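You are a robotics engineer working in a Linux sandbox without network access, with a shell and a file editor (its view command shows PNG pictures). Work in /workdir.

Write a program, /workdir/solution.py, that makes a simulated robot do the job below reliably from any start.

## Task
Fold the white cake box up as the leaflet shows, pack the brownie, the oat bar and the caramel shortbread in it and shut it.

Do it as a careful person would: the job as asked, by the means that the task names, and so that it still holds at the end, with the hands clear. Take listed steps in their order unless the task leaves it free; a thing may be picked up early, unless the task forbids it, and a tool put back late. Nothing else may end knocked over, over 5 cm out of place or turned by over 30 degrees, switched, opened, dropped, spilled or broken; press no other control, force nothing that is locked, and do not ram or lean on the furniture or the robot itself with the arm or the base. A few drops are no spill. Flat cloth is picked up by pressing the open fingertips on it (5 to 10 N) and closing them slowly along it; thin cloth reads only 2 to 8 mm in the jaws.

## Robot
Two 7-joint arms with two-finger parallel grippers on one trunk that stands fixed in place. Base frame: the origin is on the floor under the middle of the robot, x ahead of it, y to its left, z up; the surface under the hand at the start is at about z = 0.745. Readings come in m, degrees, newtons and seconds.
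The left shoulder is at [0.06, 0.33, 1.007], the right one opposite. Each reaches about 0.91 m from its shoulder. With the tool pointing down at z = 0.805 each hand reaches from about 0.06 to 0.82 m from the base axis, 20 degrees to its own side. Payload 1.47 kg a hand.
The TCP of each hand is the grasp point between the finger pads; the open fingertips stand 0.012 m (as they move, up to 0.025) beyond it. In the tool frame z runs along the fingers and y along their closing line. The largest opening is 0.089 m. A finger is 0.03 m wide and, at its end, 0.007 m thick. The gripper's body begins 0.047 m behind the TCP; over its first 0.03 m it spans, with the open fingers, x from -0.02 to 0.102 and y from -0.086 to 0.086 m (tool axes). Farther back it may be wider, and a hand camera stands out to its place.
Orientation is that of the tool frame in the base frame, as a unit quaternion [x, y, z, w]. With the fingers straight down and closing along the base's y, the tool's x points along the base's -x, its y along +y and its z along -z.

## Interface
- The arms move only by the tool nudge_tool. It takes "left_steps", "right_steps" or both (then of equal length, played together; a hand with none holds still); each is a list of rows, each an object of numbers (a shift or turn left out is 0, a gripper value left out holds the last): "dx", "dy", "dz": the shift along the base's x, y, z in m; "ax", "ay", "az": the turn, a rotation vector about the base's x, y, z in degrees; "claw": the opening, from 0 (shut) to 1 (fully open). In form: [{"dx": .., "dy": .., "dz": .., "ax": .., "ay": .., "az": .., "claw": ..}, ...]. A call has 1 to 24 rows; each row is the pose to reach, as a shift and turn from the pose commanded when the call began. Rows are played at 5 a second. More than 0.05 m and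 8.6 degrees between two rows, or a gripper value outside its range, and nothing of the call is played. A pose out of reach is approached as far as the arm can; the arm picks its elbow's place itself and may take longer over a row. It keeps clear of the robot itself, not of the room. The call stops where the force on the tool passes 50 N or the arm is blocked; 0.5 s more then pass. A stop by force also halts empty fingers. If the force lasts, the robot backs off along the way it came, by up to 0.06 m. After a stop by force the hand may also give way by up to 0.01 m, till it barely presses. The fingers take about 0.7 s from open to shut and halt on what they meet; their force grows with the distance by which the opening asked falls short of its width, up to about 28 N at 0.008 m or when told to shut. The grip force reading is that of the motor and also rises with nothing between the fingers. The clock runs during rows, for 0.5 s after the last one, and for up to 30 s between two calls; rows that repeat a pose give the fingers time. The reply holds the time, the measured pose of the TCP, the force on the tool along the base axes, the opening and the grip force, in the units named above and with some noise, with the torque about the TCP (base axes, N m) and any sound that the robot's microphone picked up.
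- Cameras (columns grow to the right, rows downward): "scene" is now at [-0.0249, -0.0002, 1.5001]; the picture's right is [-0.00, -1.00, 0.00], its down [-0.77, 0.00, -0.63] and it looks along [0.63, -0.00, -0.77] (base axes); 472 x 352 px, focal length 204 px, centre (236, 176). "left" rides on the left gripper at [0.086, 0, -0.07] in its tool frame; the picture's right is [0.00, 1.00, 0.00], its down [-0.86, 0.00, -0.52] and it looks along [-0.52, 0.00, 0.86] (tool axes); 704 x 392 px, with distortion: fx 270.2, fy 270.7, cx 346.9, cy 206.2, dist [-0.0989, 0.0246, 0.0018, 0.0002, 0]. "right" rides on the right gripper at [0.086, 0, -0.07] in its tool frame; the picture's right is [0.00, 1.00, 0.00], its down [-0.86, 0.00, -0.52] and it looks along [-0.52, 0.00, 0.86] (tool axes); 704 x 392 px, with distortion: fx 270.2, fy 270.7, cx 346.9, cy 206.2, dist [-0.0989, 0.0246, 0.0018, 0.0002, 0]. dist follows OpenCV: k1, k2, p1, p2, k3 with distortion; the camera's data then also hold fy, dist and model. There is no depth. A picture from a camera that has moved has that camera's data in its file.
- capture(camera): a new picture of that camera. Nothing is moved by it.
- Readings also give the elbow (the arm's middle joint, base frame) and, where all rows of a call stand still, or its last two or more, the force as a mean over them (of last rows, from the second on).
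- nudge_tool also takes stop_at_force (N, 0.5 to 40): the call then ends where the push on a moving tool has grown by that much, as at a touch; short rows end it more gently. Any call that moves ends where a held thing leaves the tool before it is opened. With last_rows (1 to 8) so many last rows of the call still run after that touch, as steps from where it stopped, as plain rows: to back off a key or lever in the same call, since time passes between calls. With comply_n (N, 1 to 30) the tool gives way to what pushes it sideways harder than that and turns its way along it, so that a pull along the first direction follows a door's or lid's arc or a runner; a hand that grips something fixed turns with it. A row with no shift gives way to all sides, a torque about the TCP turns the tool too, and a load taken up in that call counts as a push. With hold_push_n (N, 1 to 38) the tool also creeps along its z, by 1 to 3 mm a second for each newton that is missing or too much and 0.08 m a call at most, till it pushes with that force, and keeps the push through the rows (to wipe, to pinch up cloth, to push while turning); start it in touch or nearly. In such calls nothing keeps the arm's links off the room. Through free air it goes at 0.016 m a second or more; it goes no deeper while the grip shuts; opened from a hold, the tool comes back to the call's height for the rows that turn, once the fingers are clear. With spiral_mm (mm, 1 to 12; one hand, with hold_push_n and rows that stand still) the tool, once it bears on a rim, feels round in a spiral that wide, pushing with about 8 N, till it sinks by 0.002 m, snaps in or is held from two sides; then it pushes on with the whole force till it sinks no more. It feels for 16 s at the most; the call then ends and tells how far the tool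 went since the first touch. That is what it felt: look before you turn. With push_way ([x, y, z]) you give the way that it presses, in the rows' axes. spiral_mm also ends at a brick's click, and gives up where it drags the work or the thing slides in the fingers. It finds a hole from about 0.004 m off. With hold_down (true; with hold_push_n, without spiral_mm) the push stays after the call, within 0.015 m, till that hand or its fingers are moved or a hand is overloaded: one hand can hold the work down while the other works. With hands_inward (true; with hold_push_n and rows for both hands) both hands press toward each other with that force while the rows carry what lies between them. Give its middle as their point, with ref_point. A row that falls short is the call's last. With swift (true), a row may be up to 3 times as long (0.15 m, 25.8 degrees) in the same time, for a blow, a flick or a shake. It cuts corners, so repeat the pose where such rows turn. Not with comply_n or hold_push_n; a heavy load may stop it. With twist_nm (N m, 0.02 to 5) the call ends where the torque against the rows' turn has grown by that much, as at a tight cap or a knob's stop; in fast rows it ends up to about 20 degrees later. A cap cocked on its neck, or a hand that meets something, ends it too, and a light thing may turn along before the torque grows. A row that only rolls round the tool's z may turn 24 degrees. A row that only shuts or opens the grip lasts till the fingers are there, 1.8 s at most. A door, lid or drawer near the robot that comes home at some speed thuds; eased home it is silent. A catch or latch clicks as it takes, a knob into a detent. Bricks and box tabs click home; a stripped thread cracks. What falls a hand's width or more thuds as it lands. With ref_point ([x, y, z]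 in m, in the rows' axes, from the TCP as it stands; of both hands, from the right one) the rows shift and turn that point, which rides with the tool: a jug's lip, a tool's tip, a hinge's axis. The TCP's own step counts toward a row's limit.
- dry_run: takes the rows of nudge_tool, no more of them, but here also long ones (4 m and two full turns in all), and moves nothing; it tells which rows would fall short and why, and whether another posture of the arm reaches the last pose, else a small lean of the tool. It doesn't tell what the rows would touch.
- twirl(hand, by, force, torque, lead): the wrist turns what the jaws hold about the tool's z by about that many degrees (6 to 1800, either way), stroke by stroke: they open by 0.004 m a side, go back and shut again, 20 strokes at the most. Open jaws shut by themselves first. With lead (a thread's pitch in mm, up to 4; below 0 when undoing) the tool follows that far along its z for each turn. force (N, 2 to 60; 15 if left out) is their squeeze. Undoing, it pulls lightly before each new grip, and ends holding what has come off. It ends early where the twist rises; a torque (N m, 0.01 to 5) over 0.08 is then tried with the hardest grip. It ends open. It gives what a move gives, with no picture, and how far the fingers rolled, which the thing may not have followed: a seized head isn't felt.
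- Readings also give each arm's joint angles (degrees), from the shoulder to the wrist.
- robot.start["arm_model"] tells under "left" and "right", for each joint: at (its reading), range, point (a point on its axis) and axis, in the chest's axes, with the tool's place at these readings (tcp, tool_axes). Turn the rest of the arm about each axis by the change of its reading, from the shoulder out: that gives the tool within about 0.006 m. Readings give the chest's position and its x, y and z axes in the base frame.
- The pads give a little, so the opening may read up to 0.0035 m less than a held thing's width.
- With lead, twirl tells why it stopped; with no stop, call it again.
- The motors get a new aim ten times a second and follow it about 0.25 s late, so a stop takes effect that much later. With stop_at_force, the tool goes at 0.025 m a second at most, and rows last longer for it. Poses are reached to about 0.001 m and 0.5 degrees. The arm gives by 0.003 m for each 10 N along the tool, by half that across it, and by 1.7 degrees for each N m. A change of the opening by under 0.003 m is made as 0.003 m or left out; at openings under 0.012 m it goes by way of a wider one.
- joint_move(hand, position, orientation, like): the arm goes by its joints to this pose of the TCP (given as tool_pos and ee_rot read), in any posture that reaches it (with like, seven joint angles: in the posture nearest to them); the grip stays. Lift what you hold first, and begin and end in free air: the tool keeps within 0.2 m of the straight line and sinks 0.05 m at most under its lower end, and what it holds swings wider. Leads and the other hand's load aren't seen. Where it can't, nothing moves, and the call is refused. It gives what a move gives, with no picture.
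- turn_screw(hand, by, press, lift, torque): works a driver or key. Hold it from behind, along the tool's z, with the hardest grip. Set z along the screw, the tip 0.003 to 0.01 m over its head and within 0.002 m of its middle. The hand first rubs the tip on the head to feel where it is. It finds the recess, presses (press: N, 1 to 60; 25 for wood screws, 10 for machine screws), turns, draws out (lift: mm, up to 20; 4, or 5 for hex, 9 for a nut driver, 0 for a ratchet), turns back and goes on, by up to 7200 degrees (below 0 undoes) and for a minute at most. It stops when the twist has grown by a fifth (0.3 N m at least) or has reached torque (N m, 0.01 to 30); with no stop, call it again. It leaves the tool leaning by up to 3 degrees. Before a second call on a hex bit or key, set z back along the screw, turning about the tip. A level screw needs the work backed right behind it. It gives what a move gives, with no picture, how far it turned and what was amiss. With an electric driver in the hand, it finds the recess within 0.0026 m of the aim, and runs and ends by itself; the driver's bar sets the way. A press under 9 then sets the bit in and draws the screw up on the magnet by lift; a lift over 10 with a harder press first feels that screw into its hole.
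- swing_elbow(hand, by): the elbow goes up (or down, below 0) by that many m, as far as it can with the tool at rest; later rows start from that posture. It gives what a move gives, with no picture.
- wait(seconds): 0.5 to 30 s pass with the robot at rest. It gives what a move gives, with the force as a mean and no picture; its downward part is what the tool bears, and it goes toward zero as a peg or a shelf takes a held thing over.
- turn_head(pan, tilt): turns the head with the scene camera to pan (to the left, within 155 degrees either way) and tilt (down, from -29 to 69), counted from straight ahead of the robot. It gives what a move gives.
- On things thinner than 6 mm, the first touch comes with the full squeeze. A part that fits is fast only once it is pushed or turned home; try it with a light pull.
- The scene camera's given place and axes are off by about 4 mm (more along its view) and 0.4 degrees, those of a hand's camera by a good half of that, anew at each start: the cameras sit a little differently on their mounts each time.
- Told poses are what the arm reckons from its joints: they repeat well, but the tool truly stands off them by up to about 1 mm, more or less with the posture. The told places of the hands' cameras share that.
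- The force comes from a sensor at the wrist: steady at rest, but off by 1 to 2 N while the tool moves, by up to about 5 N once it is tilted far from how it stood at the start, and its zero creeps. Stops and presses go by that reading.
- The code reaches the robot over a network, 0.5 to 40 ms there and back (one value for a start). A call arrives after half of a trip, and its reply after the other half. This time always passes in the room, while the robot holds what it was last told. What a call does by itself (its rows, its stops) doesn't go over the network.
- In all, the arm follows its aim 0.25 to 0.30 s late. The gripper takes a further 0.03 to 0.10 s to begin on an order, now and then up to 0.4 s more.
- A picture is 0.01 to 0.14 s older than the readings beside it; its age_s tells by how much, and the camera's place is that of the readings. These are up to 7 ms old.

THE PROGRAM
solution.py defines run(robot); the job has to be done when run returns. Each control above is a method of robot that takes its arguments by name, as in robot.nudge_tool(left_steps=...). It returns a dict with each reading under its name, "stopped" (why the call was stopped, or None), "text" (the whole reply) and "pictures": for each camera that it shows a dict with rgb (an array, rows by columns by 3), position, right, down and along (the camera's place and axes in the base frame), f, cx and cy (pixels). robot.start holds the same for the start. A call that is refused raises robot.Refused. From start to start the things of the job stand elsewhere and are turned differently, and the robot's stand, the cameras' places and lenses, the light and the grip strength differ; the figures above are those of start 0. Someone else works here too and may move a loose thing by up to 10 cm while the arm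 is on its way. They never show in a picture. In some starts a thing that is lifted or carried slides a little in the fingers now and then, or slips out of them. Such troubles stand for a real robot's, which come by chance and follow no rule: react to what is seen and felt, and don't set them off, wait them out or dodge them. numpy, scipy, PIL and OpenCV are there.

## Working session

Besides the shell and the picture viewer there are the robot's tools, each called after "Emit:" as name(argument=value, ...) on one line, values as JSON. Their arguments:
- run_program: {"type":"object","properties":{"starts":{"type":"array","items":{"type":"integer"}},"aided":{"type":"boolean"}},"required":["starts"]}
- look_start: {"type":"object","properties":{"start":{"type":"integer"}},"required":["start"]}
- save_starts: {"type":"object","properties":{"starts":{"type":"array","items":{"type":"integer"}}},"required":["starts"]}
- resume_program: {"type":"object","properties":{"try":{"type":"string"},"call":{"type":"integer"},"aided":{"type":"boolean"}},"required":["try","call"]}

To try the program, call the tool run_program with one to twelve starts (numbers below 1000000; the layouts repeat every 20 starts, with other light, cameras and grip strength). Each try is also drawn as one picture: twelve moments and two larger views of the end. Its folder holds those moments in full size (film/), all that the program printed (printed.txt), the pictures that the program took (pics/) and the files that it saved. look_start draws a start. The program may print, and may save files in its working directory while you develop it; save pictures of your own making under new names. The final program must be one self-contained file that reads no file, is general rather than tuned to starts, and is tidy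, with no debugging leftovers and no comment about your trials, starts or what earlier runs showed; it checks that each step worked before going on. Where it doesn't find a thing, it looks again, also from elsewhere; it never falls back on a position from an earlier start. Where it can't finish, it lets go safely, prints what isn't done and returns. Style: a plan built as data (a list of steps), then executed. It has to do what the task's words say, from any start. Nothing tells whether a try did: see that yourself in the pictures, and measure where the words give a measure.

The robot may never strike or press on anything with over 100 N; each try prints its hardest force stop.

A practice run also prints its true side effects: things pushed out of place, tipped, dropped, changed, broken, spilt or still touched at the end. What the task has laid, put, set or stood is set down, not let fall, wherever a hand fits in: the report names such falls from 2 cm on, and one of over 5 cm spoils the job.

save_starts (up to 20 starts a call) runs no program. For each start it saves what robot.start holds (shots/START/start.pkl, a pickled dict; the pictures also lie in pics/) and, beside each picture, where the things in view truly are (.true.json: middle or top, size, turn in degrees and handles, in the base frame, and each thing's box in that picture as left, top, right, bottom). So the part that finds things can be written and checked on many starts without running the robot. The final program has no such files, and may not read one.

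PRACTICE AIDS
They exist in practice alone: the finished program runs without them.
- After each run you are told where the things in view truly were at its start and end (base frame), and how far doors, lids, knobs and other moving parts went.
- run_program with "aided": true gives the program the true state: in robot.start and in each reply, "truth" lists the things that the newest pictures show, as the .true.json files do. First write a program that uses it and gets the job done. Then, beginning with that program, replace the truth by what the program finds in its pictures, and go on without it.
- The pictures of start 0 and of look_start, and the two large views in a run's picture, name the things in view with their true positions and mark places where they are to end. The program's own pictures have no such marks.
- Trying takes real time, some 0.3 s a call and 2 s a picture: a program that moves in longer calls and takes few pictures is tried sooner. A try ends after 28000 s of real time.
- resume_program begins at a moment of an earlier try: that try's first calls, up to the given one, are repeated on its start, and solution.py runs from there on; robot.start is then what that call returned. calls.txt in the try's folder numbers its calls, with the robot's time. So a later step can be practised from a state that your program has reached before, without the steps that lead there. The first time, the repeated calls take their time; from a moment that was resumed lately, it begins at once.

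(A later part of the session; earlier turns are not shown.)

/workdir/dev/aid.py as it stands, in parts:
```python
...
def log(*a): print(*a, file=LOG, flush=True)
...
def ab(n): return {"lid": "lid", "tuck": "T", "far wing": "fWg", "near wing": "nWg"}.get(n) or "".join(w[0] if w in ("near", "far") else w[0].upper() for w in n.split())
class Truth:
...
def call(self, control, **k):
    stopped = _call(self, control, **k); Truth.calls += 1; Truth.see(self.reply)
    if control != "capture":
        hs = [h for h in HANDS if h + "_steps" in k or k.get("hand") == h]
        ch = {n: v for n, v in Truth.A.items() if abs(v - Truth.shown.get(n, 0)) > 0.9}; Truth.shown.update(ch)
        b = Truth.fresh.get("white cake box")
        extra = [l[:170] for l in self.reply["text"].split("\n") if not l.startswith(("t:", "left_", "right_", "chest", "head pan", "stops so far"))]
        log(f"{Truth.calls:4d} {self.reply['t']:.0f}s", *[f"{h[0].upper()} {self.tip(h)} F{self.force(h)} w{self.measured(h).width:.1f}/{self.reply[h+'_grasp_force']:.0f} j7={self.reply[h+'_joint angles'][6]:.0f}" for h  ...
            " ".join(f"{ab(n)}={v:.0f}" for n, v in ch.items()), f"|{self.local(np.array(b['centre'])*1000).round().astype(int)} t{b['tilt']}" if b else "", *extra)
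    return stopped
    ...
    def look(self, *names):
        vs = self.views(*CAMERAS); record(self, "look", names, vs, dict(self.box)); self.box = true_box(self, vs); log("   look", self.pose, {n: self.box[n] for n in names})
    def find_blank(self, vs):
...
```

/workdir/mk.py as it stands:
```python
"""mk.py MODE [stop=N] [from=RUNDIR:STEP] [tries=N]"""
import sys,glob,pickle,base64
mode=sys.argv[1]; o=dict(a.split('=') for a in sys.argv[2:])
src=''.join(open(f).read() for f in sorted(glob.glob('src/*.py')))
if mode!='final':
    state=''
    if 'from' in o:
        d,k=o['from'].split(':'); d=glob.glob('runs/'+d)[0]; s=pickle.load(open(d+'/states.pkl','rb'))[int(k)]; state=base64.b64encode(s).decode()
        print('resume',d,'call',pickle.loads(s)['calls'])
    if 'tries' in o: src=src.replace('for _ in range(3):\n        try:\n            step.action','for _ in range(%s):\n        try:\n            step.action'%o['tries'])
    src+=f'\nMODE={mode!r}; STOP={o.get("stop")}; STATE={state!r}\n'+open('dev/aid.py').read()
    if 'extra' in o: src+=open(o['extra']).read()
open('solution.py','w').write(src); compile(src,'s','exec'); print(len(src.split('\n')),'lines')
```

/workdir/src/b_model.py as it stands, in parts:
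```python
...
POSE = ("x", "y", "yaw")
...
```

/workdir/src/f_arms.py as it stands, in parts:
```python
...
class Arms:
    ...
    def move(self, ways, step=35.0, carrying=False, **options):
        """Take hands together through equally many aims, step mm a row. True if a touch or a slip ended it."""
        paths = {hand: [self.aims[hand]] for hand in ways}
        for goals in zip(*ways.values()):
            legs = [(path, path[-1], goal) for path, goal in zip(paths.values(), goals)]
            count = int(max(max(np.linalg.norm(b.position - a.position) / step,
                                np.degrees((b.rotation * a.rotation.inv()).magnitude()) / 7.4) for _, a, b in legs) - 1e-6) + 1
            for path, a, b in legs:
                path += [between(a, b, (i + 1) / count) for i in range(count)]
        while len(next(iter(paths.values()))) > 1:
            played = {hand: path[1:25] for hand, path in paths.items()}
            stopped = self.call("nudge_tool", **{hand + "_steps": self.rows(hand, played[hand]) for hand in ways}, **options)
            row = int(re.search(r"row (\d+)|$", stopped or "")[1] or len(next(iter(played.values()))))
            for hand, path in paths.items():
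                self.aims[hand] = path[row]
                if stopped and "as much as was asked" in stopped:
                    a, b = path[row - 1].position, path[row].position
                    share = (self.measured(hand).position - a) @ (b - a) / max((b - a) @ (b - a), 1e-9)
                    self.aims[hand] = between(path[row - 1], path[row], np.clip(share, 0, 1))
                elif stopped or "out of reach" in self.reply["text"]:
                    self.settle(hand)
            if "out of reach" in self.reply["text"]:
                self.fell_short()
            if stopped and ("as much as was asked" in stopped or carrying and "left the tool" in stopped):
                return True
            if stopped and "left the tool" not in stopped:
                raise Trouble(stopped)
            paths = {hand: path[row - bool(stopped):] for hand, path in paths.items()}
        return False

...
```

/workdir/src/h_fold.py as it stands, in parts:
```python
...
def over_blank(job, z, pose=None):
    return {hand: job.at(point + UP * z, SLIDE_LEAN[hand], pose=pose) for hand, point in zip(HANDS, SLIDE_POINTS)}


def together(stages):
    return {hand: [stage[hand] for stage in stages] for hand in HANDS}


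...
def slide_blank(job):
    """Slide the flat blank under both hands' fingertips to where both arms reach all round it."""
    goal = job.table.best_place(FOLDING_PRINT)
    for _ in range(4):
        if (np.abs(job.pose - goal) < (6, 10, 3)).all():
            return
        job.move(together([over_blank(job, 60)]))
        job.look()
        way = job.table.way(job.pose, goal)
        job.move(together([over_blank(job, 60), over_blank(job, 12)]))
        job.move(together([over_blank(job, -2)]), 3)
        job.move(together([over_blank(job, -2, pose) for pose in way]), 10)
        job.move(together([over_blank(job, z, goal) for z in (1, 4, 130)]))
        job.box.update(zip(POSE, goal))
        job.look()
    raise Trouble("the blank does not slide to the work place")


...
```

```bash
cd /workdir; cut -c1-230 runs/054_start0/log.txt | head -75
```

```text
== 0 find the blank (after call 0)
   1 1s L [-128.4    3.9  311.1] F[0.  0.1 0. ] w0.0/21 j7=-138 R [ -69.5 -436.4  249.5] F[-0.1 -0.1  0.3] w0.0/23 j7=154  |[ 84 -24   1] t0 left joints allow a turn about the tool's z of: [40.0, -330.0] right joints allow a turn 
   4 6s L [-29.7 280.4 250.7] F[ 0.  -0.1  0.1] w0.0/20 j7=81  |[ 84 -24   1] t0
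   5 8s R [ -30.3 -419.5  250.6] F[ 0.1 -0.1  0.3] w0.0/22 j7=94  |[ 84 -24   1] t0
   blank [583.9  95.9  19.8]
   9 12s L [ -0.5 116.7 170.3] F[-0.3  0.   0.4] w0.0/20 j7=24 R [   0.  -116.9  171.1] F[0.5 0.2 0.5] w0.0/23 j7=7  |[0 0 1] t0 left joints allow a turn about the tool's z of: [200.0, -150.0] right joints allow a turn about the t
   blank [583.9  96.   19.8]
== 1 slide the blank to the work place (after call 11)
  12 14s L [ -0.1 116.5  60.4] F[-0.  -0.1  0.1] w0.0/20 j7=21 R [   0.5 -117.    59.9] F[ 0.4 -0.1  0.5] w0.0/23 j7=5  |[0 0 1] t0 left joints allow a turn about the tool's z of: [250.0, -160.0] right joints allow a turn about th
   look [583.9  96.   19.9] {}
  16 15s L [  0.2 116.5  11.7] F[ 0.3 -0.1  0.4] w0.0/20 j7=20 R [  -0.  -117.2   11.4] F[0.4 0.1 0.1] w0.0/22 j7=5  |[0 0 1] t0 left joints allow a turn about the tool's z of: [250.0, -190.0] right joints allow a turn about the t
  17 16s L [  0.6 116.8   3.1] F[-2.9  2.1  9.4] w0.0/20 j7=19 R [   1.  -116.9    3.1] F[-1.3  0.2  6.5] w0.0/23 j7=5  |[0 0 1] t0 left joints allow a turn about the tool's z of: [250.0, -190.0] right joints allow a turn about th
  18 22s L [-18.4 162.    3. ] F[ 1.2 -2.5  6.5] w0.0/20 j7=2 R [-64.7 -66.3   3. ] F[ 2.1 -2.4  6.9] w0.0/23 j7=20  |[-30  37   1] t0 left joints allow a turn about the tool's z of: [230.0, -210.0] right joints allow a turn about
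  19 24s L [-32.8 192.9   3.2] F[ 1.5 -1.8  6.9] w0.0/20 j7=-10 R [-112.5  -26.6    3.3] F[ 1.6 -1.4  5.2] w0.0/23 j7=32  |[-53  64   1] t0 left joints allow a turn about the tool's z of: [220.0, -220.0] right joints allow a turn 
  20 26s L [-36.  195.1 129.7] F[ 0.  -0.2 -0.3] w0.0/20 j7=-5 R [-115.7  -25.5  129.4] F[-0.1  0.  -0.4] w0.0/23 j7=34  |[-55  65   2] t0 left joints allow a turn about the tool's z of: [170.0, -180.0] right joints allow a turn a
   look [510.  138.1   6.8] {}
  24 27s L [  0.  116.6  60.3] F[ 0.1 -0.2  0. ] w0.0/20 j7=1 R [  -0.  -116.9   59.5] F[ 0.1 -0.2  0. ] w0.0/23 j7=23  |[0 0 2] t0 left joints allow a turn about the tool's z of: [180.0, -170.0] right joints allow a turn about th
   look [510.  138.1   6.9] {}
  28 29s L [  0.2 117.1  12.3] F[-0.  -0.2  0.4] w0.0/20 j7=-0 R [   0.5 -116.6   12.6] F[0.  0.1 0.7] w0.0/22 j7=23  |[0 0 2] t0 left joints allow a turn about the tool's z of: [230.0, -180.0] right joints allow a turn about the 
  29 30s L [ -0.1 117.4   3. ] F[-4.1  0.9 10.8] w0.0/20 j7=-1 R [   0.5 -116.7    2.9] F[-3.7 -2.1  8.7] w0.0/23 j7=23  |[1 0 1] t0 left joints allow a turn about the tool's z of: [230.0, -190.0] right joints allow a turn about t
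  30 35s L [ -7.  129.6   3.1] F[ 1.9 -1.6  7.7] w0.0/20 j7=-9 R [ -34.4 -101.9    3.2] F[ 3.2 -1.4  6.1] w0.0/23 j7=32  |[-13  11   1] t0 left joints allow a turn about the tool's z of: [220.0, -220.0] right joints allow a turn a
  31 37s L [-10.5 131.5 129.9] F[ 0.2  0.2 -0.2] w0.0/20 j7=-5 R [ -39.1 -101.6  129.7] F[0.  0.  0.1] w0.0/23 j7=34  |[-15  12   2] t0 left joints allow a turn about the tool's z of: [170.0, -180.0] right joints allow a turn abou
   look [494.  147.7   3.2] {}
  35 38s L [ -0.2 116.3  60.4] F[-0.  -0.3  0.1] w0.0/20 j7=-4 R [  -0.3 -117.    60.5] F[0.2 0.4 0.1] w0.0/22 j7=29  |[0 0 2] t0 left joints allow a turn about the tool's z of: [170.0, -180.0] right joints allow a turn about the 
   look [494.1 147.7   3.2] {}
  39 39s L [  0.4 117.2  12.2] F[0.1 0.1 0.3] w0.0/20 j7=-5 R [   0.2 -117.    11.8] F[ 0.3 -0.4  0.4] w0.0/22 j7=28  |[0 0 2] t0 left joints allow a turn about the tool's z of: [220.0, -190.0] right joints allow a turn about the 
  40 41s L [  0.2 117.3   3.2] F[-4.1  0.6 10.4] w0.0/20 j7=-6 R [   0.1 -117.2    2.8] F[-3.  -2.3  8.6] w0.0/23 j7=28  |[0 0 1] t0 left joints allow a turn about the tool's z of: [220.0, -190.0] right joints allow a turn about t
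  41 46s L [  0.1 118.3   3.1] F[ 1.2 -1.4  8.3] w0.0/20 j7=-9 R [ -12.4 -113.9    3.2] F[ 2.5 -0.5  5.9] w0.0/23 j7=32  |[-1  1  1] t0 left joints allow a turn about the tool's z of: [220.0, -220.0] right joints allow a turn abou
  42 48s L [ -4.  119.6 130. ] F[-0.2 -0.3 -0.1] w0.0/20 j7=-5 R [ -17.  -114.5  129.6] F[-0.3  0.2  0.4] w0.0/23 j7=34  |[-3  1  2] t0 left joints allow a turn about the tool's z of: [170.0, -180.0] right joints allow a turn abou
   look [490.6 148.6   2.2] {}
  46 49s L [ -0.3 116.6  59.8] F[0. 0. 0.] w0.0/20 j7=-5 R [   0.  -118.    59.4] F[-0.1 -0.4  0.2] w0.0/23 j7=29  |[0 0 2] t0 left joints allow a turn about the tool's z of: [170.0, -180.0] right joints allow a turn about the too
   look [490.7 148.8   2.3] {}
  50 50s L [ -0.9 116.9  12. ] F[-0.2 -0.1  0.1] w0.0/20 j7=-6 R [   0.4 -117.    12.5] F[ 0.1 -0.1  0.5] w0.0/23 j7=29  |[0 0 2] t0 left joints allow a turn about the tool's z of: [220.0, -190.0] right joints allow a turn about t
  51 52s L [  0.7 117.    3. ] F[-3.6  0.4 10.3] w0.0/20 j7=-6 R [   0.3 -116.7    2.8] F[-3.  -2.8  8.7] w0.0/22 j7=28  |[0 0 1] t0 left joints allow a turn about the tool's z of: [220.0, -190.0] right joints allow a turn about t
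  52 57s L [  0.8 117.    3. ] F[-1.6 -1.2  9.9] w0.0/20 j7=-8 R [  -7.6 -115.     3.3] F[ 3.  -0.6  6.1] w0.0/23 j7=32  |[0 0 1] t0 left joints allow a turn about the tool's z of: [220.0, -220.0] right joints allow a turn about t
  53 59s L [ -2.  118.2 130.7] F[-0.1 -0.2  0.1] w0.0/20 j7=-6 R [ -11.4 -115.6  130.7] F[0.1 0.3 0.5] w0.0/23 j7=34  |[-1  0  1] t0 left joints allow a turn about the tool's z of: [170.0, -180.0] right joints allow a turn about t
   look [490.1 149.4   2.4] {}
!!!! slide the blank to the work place: the blank does not slide to the work place
  57 62s L [  0.  133.7 248.6] F[-0.1 -0.1 -0.2] w0.0/20 j7=-5  |[0 0 1] t0 left joints allow a turn about the tool's z of: [170.0, -180.0]
  58 64s R [ -12.1 -132.3  248.4] F[0.  0.  0.1] w0.0/22 j7=34  |[0 0 1] t0 right joints allow a turn about the tool's z of: [140.0, -210.0]
   look [490.  149.4   2.5] {}
  62 66s L [ -0.3 116.6  60.6] F[-0.  -0.3  0.4] w0.0/20 j7=-4 R [   1.2 -115.6   61.3] F[0.  0.2 1.2] w0.0/22 j7=29  |[0 0 1] t0 left joints allow a turn about the tool's z of: [170.0, -180.0] right joints allow a turn about the 
   look [489.9 149.4   2.4] {}
  66 68s L [  0.2 116.6  12.3] F[ 0.1 -0.2  0.2] w0.0/20 j7=-6 R [   0.1 -116.2   12.4] F[ 0.2 -0.1  0.8] w0.0/23 j7=29  |[0 0 1] t0 left joints allow a turn about the tool's z of: [220.0, -190.0] right joints allow a turn about t
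  67 69s L [  0.  116.5   3. ] F[-4.7  0.3 11.4] w0.0/20 j7=-6 R [   1.  -116.2    3. ] F[-1.8 -2.   8.5] w0.0/23 j7=29  |[0 0 1] t0 left joints allow a turn about the tool's z of: [220.0, -190.0] right joints allow a turn about t
  68 74s L [  0.5 116.7   3. ] F[-3.  -1.5 10.8] w0.0/20 j7=-8 R [  -6.9 -114.5    3.1] F[ 3.2 -0.3  5.8] w0.0/23 j7=32  |[0 0 1] t0 left joints allow a turn about the tool's z of: [220.0, -220.0] right joints allow a turn about t
  69 76s L [ -1.7 118.2 130. ] F[-0.1 -0.4  0.1] w0.0/20 j7=-6 R [ -10.3 -115.4  129.9] F[0.1 0.2 0.4] w0.0/23 j7=34  |[-1  0  2] t0 left joints allow a turn about the tool's z of: [170.0, -180.0] right joints allow a turn about t
   look [489.4 149.4   2.2] {}
== 2 fold the far side up (after call 72)
  73 78s L [158.5  20.  100.1] F[ 0.2 -0.2  0.2] w0.0/20 j7=23  |[0 0 2] t0 left joints allow a turn about the tool's z of: [220.0, -170.0]
  74 81s R [  1.  -15.  100.8] F[ 0.7 -0.1  0.7] w0.0/23 j7=115  |[0 0 2] t0 right joints allow a turn about the tool's z of: [70.0, -340.0]
   look [489.4 149.2   2.1] {}
  78 82s R [  0.8 -14.6  70.7] F[ 0.3 -0.1  0.6] w0.0/23 j7=113  |[0 0 2] t0 right joints allow a turn about the tool's z of: [70.0, -340.0]
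  79 85s R [  0.4 -14.8   7.9] F[-0.3 -0.5  2. ] w0.0/22 j7=110  |[0 0 1] t0 right joints allow a turn about the tool's z of: [80.0, -340.0]
  80 87s R [  3.  -12.4   7.5] F[-7.4 -6.6 26.1] w0.0/22 j7=110  |[2 2 1] t0 right joints allow a turn about the tool's z of: [80.0, -340.0]
  81 88s R [  3.  -12.4   7.7] F[-4.8 -0.8 25.5] w0.0/22 j7=109  |[2 2 1] t0 right joints allow a turn about the tool's z of: [80.0, -340.0]
   look [491.4 150.8   2.1] {}
  85 90s L [157.2  19.6  19.7] F[-0.1 -0.2 -0.1] w0.0/20 j7=24  |[0 0 1] t0 left joints allow a turn about the tool's z of: [220.0, -180.0]
  86 91s L [157.3  19.8   5. ] F[ 0.1 -0.2  0.2] w0.0/20 j7=24  |[0 0 1] t0 left joints allow a turn about the tool's z of: [220.0, -180.0]
  87 93s L [156.6  19.9   0.5] F[ 0.1 -0.1  0. ] w0.0/20 j7=24  |[0 0 1] t0 left joints allow a turn about the tool's z of: [220.0, -180.0] stopped in row 6 (left hand): the force on the tool changed by as much as was asked; the c
  88 95s L [151.9  19.5   4.7] F[ 5.5 -1.1  0.1] w0.0/22 j7=24 fS=2 |[0 0 1] t0 left joints allow a turn about the tool's z of: [220.0, -190.0]
  89 97s L [146.2  20.    2.7] F[ 2.6 -0.1  5.9] w0.0/22 j7=24 fS=-0 |[0 0 1] t0 left joints allow a turn about the tool's z of: [220.0, -190.0]
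  90 99s L [140.7  19.7   2.9] F[3.1 0.2 6.1] w0.0/22 j7=25  |[0 0 1] t0 left joints allow a turn about the tool's z of: [220.0, -190.0]
  91 101s L [135.3  19.3   2.9] F[3.7 0.2 7.5] w0.0/22 j7=25  |[0 0 1] t0 left joints allow a turn about the tool's z of: [220.0, -190.0]
  92 102s L [129.4  19.2   2.9] F[ 3.6 -0.5  7.4] w0.0/22 j7=25  |[0 0 1] t0 left joints allow a turn about the tool's z of: [230.0, -190.0]
  93 105s L [125.9  19.3   8.7] F[-0.  -0.3 -0.1] w0.0/20 j7=25  |[0 0 1] t0 left joints allow a turn about the tool's z of: [220.0, -190.0]
  94 107s L [157.6  20.    4.3] F[-0.3 -0.1  0. ] w0.0/21 j7=24  |[0 0 1] t0 left joints allow a turn about the tool's z of: [220.0, -180.0]
  95 109s L [148.4  20.2   4.2] F[ 0.1 -0.3  0.1] w0.0/20 j7=24  |[0 0 1] t0 left joints allow a turn about the tool's z of: [220.0, -190.0]
  96 111s L [140.4  19.8  27.2] F[-0.  -0.1 -0.2] w0.0/20 j7=24  |[0 0 1] t0 left joints allow a turn about the tool's z of: [220.0, -190.0]
  97 113s L [103.6  20.1  41.3] F[0. 0. 0.] w0.0/20 j7=25  |[0 0 1] t0 left joints allow a turn about the tool's z of: [230.0, -190.0]
  98 116s L [64.2 20.  14.1] F[-0.1 -0.1  0. ] w0.0/20 j7=26  |[0 0 1] t0 left joints allow a turn about the tool's z of: [230.0, -190.0]
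  99 118s L [117.5  19.5  40.5] F[-0.  -0.4  0.1] w0.0/20 j7=24  |[0 0 1] t0 left joints allow a turn about the tool's z of: [220.0, -190.0]
 100 120s L [64.2 19.5 14.2] F[-0.1 -0.1  0.1] w0.0/20 j7=26  |[0 0 1] t0 left joints allow a turn about the tool's z of: [230.0, -190.0]
 101 122s L [117.3  19.3  40.1] F[ 0.2 -0.4  0.1] w0.0/20 j7=24  |[0 0 1] t0 left joints allow a turn about the tool's z of: [220.0, -190.0]
 102 124s L [63.9 19.5 14.3] F[-0.  -0.3 -0.1] w0.0/20 j7=26  |[0 0 1] t0 left joints allow a turn about the tool's z of: [230.0, -190.0]
```

```bash
cd /workdir; grep -E "look|blank|==" runs/054_start10/log.txt | head -14;  grep -E "look|blank|==" runs/054_start3/log.txt | head -14; sed 's/ [a-z]* joints allow.*//' runs/054_start10/log.txt | sed -n 8,18p | cut -c1-170
```

```text
== 0 find the blank (after call 0)
   blank [495.7 -81.    3.9]
   blank [495.6 -81.    3.9]
== 1 slide the blank to the work place (after call 11)
   look [495.6 -81.    3.9] {}
   look [480.2 116.5   1.3] {}
   look [480.2 116.6   1.4] {}
   look [467.9 145.4   0.1] {}
== 2 fold the far side up (after call 34)
   look [467.9 145.4   0.1] {}
   look [469.4 146.4   0.3] {}
   look [468.8 146.7   0.7] {'far side': 0.0, 'far front ear': 0.1, 'far back ear': 0.1}
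   look [467.9 143.7   0.5] {}
   look [469.4 145.1   0.5] {}
== 0 find the blank (after call 0)
   blank [443.3  96.9  36.3]
   blank [443.4  96.9  36.4]
== 1 slide the blank to the work place (after call 11)
   look [443.4  97.   36.3] {}
   look [469.1 140.3  12.6] {}
   look [469.  140.2  12.6] {}
   look [477.  147.3   5.6] {}
   look [477.  147.3   5.6] {}
   look [479.  148.7   3.2] {}
   look [479.  148.7   3.2] {}
   look [479.6 149.6   2.2] {}
!!!! slide the blank to the work place: the blank does not slide to the work place
   look [479.6 149.6   2.2] {}
== 1 slide the blank to the work place (after call 11)
  12 14s L [  0.4 117.1  59.9] F[-0.1  0.1  0.2] w0.0/18 j7=30 R [   0.4 -117.3   60.3] F[0.4 0.3 0.3] w0.0/19 j7=-4  |[0 0 1] t0
   look [495.6 -81.    3.9] {}
  16 15s L [ -0.5 117.4  11.4] F[-0.1  0.3  0.1] w0.0/18 j7=31 R [  -0.2 -117.4   12. ] F[-0.2  0.1  0.3] w0.0/18 j7=-7  |[0 0 1] t0
  17 17s L [  0.4 116.8   3.1] F[-3.7  2.9  9. ] w0.0/19 j7=31 R [   0.  -117.     3.4] F[-5.1 -1.2 13. ] w0.0/19 j7=-8  |[0 0 1] t0
  18 22s L [ -0.8 205.3   3.4] F[-0.7 -2.6  9. ] w0.0/18 j7=16 R [ -5.9 -28.1   3.9] F[ 0.7 -4.8 10.6] w0.0/19 j7=6  |[ 0 73  1] t0
  19 26s L [ -5.  347.5   3.3] F[ 0.6 -3.4  8.7] w0.0/18 j7=-9 R [-21.8 114.5   4. ] F[-1.2 -4.9 12.6] w0.0/19 j7=26  |[  0 197   2] t0
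  20 29s L [ -7.6 349.4 129.9] F[0.4 0.1 0.1] w0.0/18 j7=-6 R [-23.4 115.9 129.3] F[0.  0.4 0.2] w0.0/19 j7=32  |[ -2 199   2] t0
   look [480.2 116.5   1.3] {}
  24 31s L [ -0.6 117.3  60.3] F[-0.1  0.2  0.1] w0.0/19 j7=-1 R [  -0.4 -117.1   60. ] F[-0.1  0.1  0.2] w0.0/19 j7=23  |[0 0 2] t0
   look [480.2 116.6   1.4] {}
```

```bash
cd /workdir; python3 - <<'E'
p='src/h_fold.py'; s=open(p).read()
s=s.replace('''    for _ in range(4):
        if (np.abs(job.pose - goal) < (6, 10, 3)).all():
            return
        job.move(together([over_blank(job, 60)]))
        job.look()
        way = job.table.way(job.pose, goal)
        job.move(together([over_blank(job, 60), over_blank(job, 12)]))
        job.move(together([over_blank(job, -2)]), 3)
        job.move(together([over_blank(job, -2, pose) for pose in way]), 10)
        job.move(together([over_blank(job, z, goal) for z in (1, 4, 130)]))
        job.box.update(zip(POSE, goal))
        job.look()
''','''    for _ in range(6):
        job.move(together([over_blank(job, 70)]))
        job.look()
        if (np.abs(job.pose - goal) < (7, 10, 3)).all():
            return
        way = job.table.way(job.pose, goal + np.clip(0.6 * (goal - job.pose), (-14, -20, -7), (14, 20, 7)))
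        job.move(together([over_blank(job, 70), over_blank(job, 12)]))
        job.move(together([over_blank(job, -2)]), 3)
        job.move(together([over_blank(job, -2, pose) for pose in way]), 10)
        job.move(together([over_blank(job, z, way[-1]) for z in (1, 4, 70)]))
        job.box.update(zip(POSE, job.pose + 0.75 * (way[-1] - job.pose)))
''')
open(p,'w').write(s)
p='src/f_arms.py'; s=open(p).read()
s=s.replace("np.clip(share, 0, 1))","np.clip(share, -4, 1))");open(p,'w').write(s)
p='dev/aid.py'; s=open(p).read()
s=s.replace('''"head pan", "stops so far"))]''','''"head pan", "stops so far")) and "joints allow" not in l]''').replace("l[:170]","l[:75] if 'as much' in l else l[:170]")
s=s.replace('''log("   look", self.pose, {n: self.box[n] for n in names})''','''log("   look", self.pose, *[f"{ab(n)}={self.box[n]:.1f}" for n in names])''')
open(p,'w').write(s)
E
python3 mock.py 488 150 | tail -1; python3 mk.py truth stop=8 tries=2
```

```text
shut the lid                             t= 656 low=  29 stretch= 611 gap= 117
1233 lines
```

Emit:
run_program(starts=[0,17,8], aided=true)

```text
start 0: the program ran to its end; ended at 459 s after 291 calls; force stops 1, the hardest at 50 N; side effects: none; picture: runs/055_start0/film.png
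truly, at the start (base frame, m): white cake box middle [0.584, 0.096, 0.746], turned 20.0 degrees; brownie middle [0.57, -0.277, 0.765], turned -58.0 degrees; white cake box inside top [0.583, 0.098, 0.748], turned 20.0 degrees; oat bar middle [0.65, -0.235, 0.764], turned -65.0 degrees; caramel shortbread middle [0.73, -0.193, 0.764], turned -60.0 degrees; white cake box left back ear middle [0.439, 0.168, 0.746], turned to 0.0 degrees (shut 90.0, open 0.0); white cake box left side middle [0.478, 0.058, 0.746], turned to 0.0 degrees (shut 90.0, open 0.0); serving slate middle [0.65, -0.235, 0.749], turned -62.0 degrees; white cake box left lid wing middle [0.409, 0.28, 0.746], turned to 0.0 degrees (shut 90.0, open 0.0); white cake box back wall middle [0.544, 0.206, 0.746], turned to -0.0 degrees (shut 90.0, open 0.0); white cake box left front ear middle [0.518, -0.053, 0.746], turned to -0.0 degrees (shut 90.0, open 0.0); white cake box lid middle [0.506, 0.312, 0.746], turned to 0.0 degrees (shut 90.0, open 0.0); white cake box inner wall middle [0.643, -0.068, 0.746], turned to 0.0 degrees (shut 90.0, open 0.0); white cake box wall top middle [0.633, -0.041, 0.746], turned to -0.0 degrees (shut 90.0, open 0.0); white cake box front wall middle [0.624, -0.014, 0.746], turned to -0.0 degrees (shut 90.0, open 0.0)
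truly, at the end (base frame, m): white cake box middle [0.478, 0.146, 0.746], turned 2.0 degrees; brownie middle [0.57, -0.277, 0.765], turned -58.0 degrees; white cake box inside top [0.478, 0.148, 0.748], turned 2.0 degrees; oat bar middle [0.65, -0.235, 0.764], turned -65.0 degrees; caramel shortbread middle [0.73, -0.193, 0.764], turned -60.0 degrees; white cake box wall top middle [0.481, 0.057, 0.798], turned to 81.3 degrees (shut 90.0, open 0.0); white cake box right front ear middle [0.539, 0.059, 0.773], turned to 89.6 degrees (shut 90.0, open 0.0); white cake box left back ear middle [0.37, 0.252, 0.772], turned to -39.5 degrees (shut 90.0, open 0.0); white cake box inner wall middle [0.481, 0.061, 0.773], turned to 97.8 degrees (shut 90.0, open 0.0); white cake box front wall middle [0.482, 0.054, 0.772], turned to 89.5 degrees (shut 90.0, open 0.0); white cake box back wall middle [0.474, 0.263, 0.747], turned to 0.0 degrees (shut 90.0, open 0.0); white cake box left side middle [0.391, 0.143, 0.772], turned to 88.9 degrees (shut 90.0, open 0.0); white cake box right side middle [0.565, 0.149, 0.772], turned to 88.9 degrees (shut 90.0, open 0.0); white cake box left front ear middle [0.424, 0.056, 0.773], turned to 89.6 degrees (shut 90.0, open 0.0); white cake box left lid wing middle [0.369, 0.375, 0.747], turned to 0.1 degrees (shut 90.0, open 0.0); white cake box right back ear middle [0.58, 0.26, 0.772], turned to -38.8 degrees (shut 90.0, open 0.0)
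truly, parts that move: white cake box left back ear turns from 90 (shut) to 0 (open) degrees: 0 at the start, -78.5 to 0.2 on the way, -39.5 at the end; white cake box left side turns from 90 (shut) to 0 (open) degrees: 0 at the start, -0.6 to 161.2 on the way, 88.9 at the end; white cake box left lid wing turns from 90 (shut) to 0 (open) degrees: 0 at the start, 0 to 0.1 on the way, 0.1 at the end; white cake box back wall turns from 90 (shut) to 0 (open) degrees: -0 at the start, -1.1 to 3 on the way, 0 at the end; white cake box left front ear turns from 90 (shut) to 0 (open) degrees: -0 at the start, -78.5 to 157.6 on the way, 89.6 at the end; white cake box lid turns from 90 (shut) to 0 (open) degrees: 0 at the start, -0.4 to 0 on the way, -0 at the end; white cake box inner wall turns from 90 (shut) to 0 (open) degrees: 0 at the start, -0.1 to 124.1 on the way, 97.8 at the end; white cake box wall top turns from 90 (shut) to 0 (open) degrees: -0 at the start, -0 to 82.7 on the way, 81.3 at the end
fold the far side up: the far side stands at 3 degrees
fold the far front ear in: stopped in row 2 (left hand): the force on the tool passed its limit at 50 N (the readings are from after the stop); the commanded pose is now the measured one
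roll the front wall over the ears: the inner wall jams
END 8

start 17: the program ran to its end; ended at 177 s after 122 calls; force stops 0; side effects: none; picture: runs/055_start17/film.png
truly, at the start (base frame, m): white cake box middle [0.475, 0.294, 0.746], turned -2.0 degrees; brownie middle [0.709, -0.081, 0.765], turned 134.0 degrees; white cake box inside top [0.475, 0.295, 0.748], turned -2.0 degrees; oat bar middle [0.64, -0.139, 0.764], turned 127.0 degrees; caramel shortbread middle [0.571, -0.196, 0.764], turned 132.0 degrees; white cake box front wall middle [0.471, 0.176, 0.746], turned to -0.0 degrees (shut 90.0, open 0.0); white cake box left front ear middle [0.359, 0.18, 0.746], turned to -0.0 degrees (shut 90.0, open 0.0); white cake box wall top middle [0.47, 0.148, 0.746], turned to -0.0 degrees (shut 90.0, open 0.0); white cake box inner wall middle [0.469, 0.119, 0.746], turned to 0.0 degrees (shut 90.0, open 0.0); white cake box left side middle [0.362, 0.297, 0.746], turned to 0.0 degrees (shut 90.0, open 0.0); white cake box right front ear middle [0.583, 0.173, 0.746], turned to -0.0 degrees (shut 90.0, open 0.0); serving slate middle [0.64, -0.139, 0.749], turned 130.0 degrees; white cake box right side middle [0.587, 0.29, 0.746], turned to 0.0 degrees (shut 90.0, open 0.0); white cake box back wall middle [0.478, 0.411, 0.746], turned to -0.0 degrees (shut 90.0, open 0.0); white cake box left back ear middle [0.366, 0.414, 0.746], turned to 0.0 degrees (shut 90.0, open 0.0); white cake box right back ear middle [0.59, 0.407, 0.746], turned to 0.0 degrees (shut 90.0, open 0.0)
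truly, at the end (base frame, m): white cake box middle [0.423, 0.198, 0.746], turned -2.0 degrees; brownie middle [0.709, -0.081, 0.765], turned 134.0 degrees; white cake box inside top [0.423, 0.2, 0.748], turned -2.0 degrees; oat bar middle [0.64, -0.139, 0.764], turned 127.0 degrees; caramel shortbread middle [0.571, -0.196, 0.764], turned 132.0 degrees; white cake box left side middle [0.32, 0.201, 0.767], turned to 51.6 degrees (shut 90.0, open 0.0); white cake box left front ear middle [0.317, 0.083, 0.766], turned to 0.0 degrees (shut 90.0, open 0.0); white cake box left back ear middle [0.324, 0.317, 0.767], turned to 0.2 degrees (shut 90.0, open 0.0); white cake box front wall middle [0.42, 0.081, 0.747], turned to 0.0 degrees (shut 90.0, open 0.0); white cake box back wall middle [0.426, 0.315, 0.747], turned to 0.0 degrees (shut 90.0, open 0.0); white cake box right back ear middle [0.53, 0.305, 0.772], turned to -39.2 degrees (shut 90.0, open 0.0); white cake box right side middle [0.509, 0.196, 0.772], turned to 90.5 degrees (shut 90.0, open 0.0); white cake box wall top middle [0.419, 0.052, 0.747], turned to 0.1 degrees (shut 90.0, open 0.0); white cake box inner wall middle [0.418, 0.023, 0.747], turned to 0.1 degrees (shut 90.0, open 0.0); white cake box right front ear middle [0.525, 0.084, 0.772], turned to -39.2 degrees (shut 90.0, open 0.0); white cake box lid middle [0.429, 0.427, 0.747], turned to -0.0 degrees (shut 90.0, open 0.0)
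truly, parts that move: white cake box front wall turns from 90 (shut) to 0 (open) degrees: -0 at the start, -0.2 to -0 on the way, 0 at the end; white cake box left front ear turns from 90 (shut) to 0 (open) degrees: -0 at the start, -0 to -0 on the way, 0 at the end; white cake box wall top turns from 90 (shut) to 0 (open) degrees: -0 at the start, -0 to 0.7 on the way, 0.1 at the end; white cake box inner wall turns from 90 (shut) to 0 (open) degrees: 0 at the start, 0 to 0.1 on the way, 0.1 at the end; white cake box left side turns from 90 (shut) to 0 (open) degrees: 0 at the start, 0 to 102.4 on the way, 51.6 at the end; white cake box right front ear turns from 90 (shut) to 0 (open) degrees: -0 at the start, -77.1 to -0 on the way, -39.2 at the end; white cake box right side turns from 90 (shut) to 0 (open) degrees: 0 at the start, 0 to 160.8 on the way, 90.5 at the end; white cake box back wall turns from 90 (shut) to 0 (open) degrees: -0 at the start, -0 to 0.1 on the way, 0 at the end
fold the near side up: a pose is out of reach
The right hand is not clear: a pose is out of reach
fold the near side up: a pose is out of reach
The right hand is not clear: a pose is out of reach
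FAILED 3 fold the near side up

start 8: the program ran to its end; ended at 162 s after 120 calls; force stops 0; side effects: none; picture: runs/055_start8/film.png
truly, at the start (base frame, m): white cake box middle [0.456, 0.067, 0.746], turned 45.0 degrees; brownie middle [0.434, -0.2, 0.765], turned -140.0 degrees; white cake box inside top [0.455, 0.068, 0.748], turned 45.0 degrees; oat bar middle [0.487, -0.273, 0.764], turned -147.0 degrees; caramel shortbread middle [0.54, -0.345, 0.764], turned -142.0 degrees; serving slate middle [0.487, -0.273, 0.749], turned -144.0 degrees; white cake box back wall middle [0.374, 0.15, 0.746], turned to -0.0 degrees (shut 90.0, open 0.0); white cake box right side middle [0.536, 0.146, 0.746], turned to -0.0 degrees (shut 90.0, open 0.0); white cake box right back ear middle [0.454, 0.229, 0.746], turned to 0.0 degrees (shut 90.0, open 0.0); white cake box left side middle [0.377, -0.012, 0.746], turned to 0.0 degrees (shut 90.0, open 0.0); white cake box front wall middle [0.539, -0.017, 0.746], turned to -0.0 degrees (shut 90.0, open 0.0); white cake box left back ear middle [0.295, 0.071, 0.746], turned to 0.0 degrees (shut 90.0, open 0.0); white cake box right front ear middle [0.619, 0.062, 0.746], turned to -0.0 degrees (shut 90.0, open 0.0); white cake box wall top middle [0.559, -0.037, 0.746], turned to -0.0 degrees (shut 90.0, open 0.0); white cake box left front ear middle [0.459, -0.095, 0.746], turned to -0.0 degrees (shut 90.0, open 0.0); white cake box lid middle [0.295, 0.23, 0.746], turned to -0.0 degrees (shut 90.0, open 0.0)
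truly, at the end (base frame, m): white cake box middle [0.424, 0.15, 0.747], turned 7.0 degrees; brownie middle [0.434, -0.2, 0.765], turned -140.0 degrees; white cake box inside top [0.424, 0.151, 0.748], turned 7.0 degrees; oat bar middle [0.487, -0.273, 0.764], turned -147.0 degrees; caramel shortbread middle [0.54, -0.345, 0.764], turned -142.0 degrees; white cake box back wall middle [0.411, 0.266, 0.746], turned to -0.0 degrees (shut 90.0, open 0.0); white cake box wall top middle [0.441, 0.005, 0.747], turned to 0.3 degrees (shut 90.0, open 0.0); white cake box inner wall middle [0.444, -0.024, 0.747], turned to -0.0 degrees (shut 90.0, open 0.0); white cake box front wall middle [0.438, 0.033, 0.747], turned to -0.0 degrees (shut 90.0, open 0.0); white cake box left front ear middle [0.326, 0.02, 0.747], turned to 0.0 degrees (shut 90.0, open 0.0); white cake box lid middle [0.398, 0.378, 0.746], turned to 0.0 degrees (shut 90.0, open 0.0); white cake box right back ear middle [0.522, 0.279, 0.747], turned to 0.1 degrees (shut 90.0, open 0.0); white cake box left back ear middle [0.3, 0.253, 0.747], turned to 0.1 degrees (shut 90.0, open 0.0); white cake box right lid wing middle [0.499, 0.392, 0.747], turned to 0.3 degrees (shut 90.0, open 0.0); white cake box left lid wing middle [0.297, 0.369, 0.747], turned to 0.3 degrees (shut 90.0, open 0.0); white cake box left side middle [0.313, 0.137, 0.747], turned to 0.1 degrees (shut 90.0, open 0.0)
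truly, parts that move: white cake box back wall turns from 90 (shut) to 0 (open) degrees: -0 at the start, -0.1 to -0 on the way, -0 at the end; white cake box right side turns from 90 (shut) to 0 (open) degrees: -0 at the start, -0 to 0.2 on the way, 0.2 at the end; white cake box right back ear turns from 90 (shut) to 0 (open) degrees: 0 at the start, 0 to 0.1 on the way, 0.1 at the end; white cake box left side turns from 90 (shut) to 0 (open) degrees: 0 at the start, 0 to 0.1 on the way, 0.1 at the end; white cake box front wall turns from 90 (shut) to 0 (open) degrees: -0 at the start, -0 to -0 on the way, -0 at the end; white cake box left back ear turns from 90 (shut) to 0 (open) degrees: 0 at the start, 0 to 0.1 on the way, 0.1 at the end; white cake box right front ear turns from 90 (shut) to 0 (open) degrees: -0 at the start, -0 to -0 on the way, 0 at the end; white cake box wall top turns from 90 (shut) to 0 (open) degrees: -0 at the start, -0 to 0.3 on the way, 0.3 at the end
slide the blank to the work place: the blank does not slide to the work place
slide the blank to the work place: the blank does not slide to the work place
FAILED 1 slide the blank to the work place
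```

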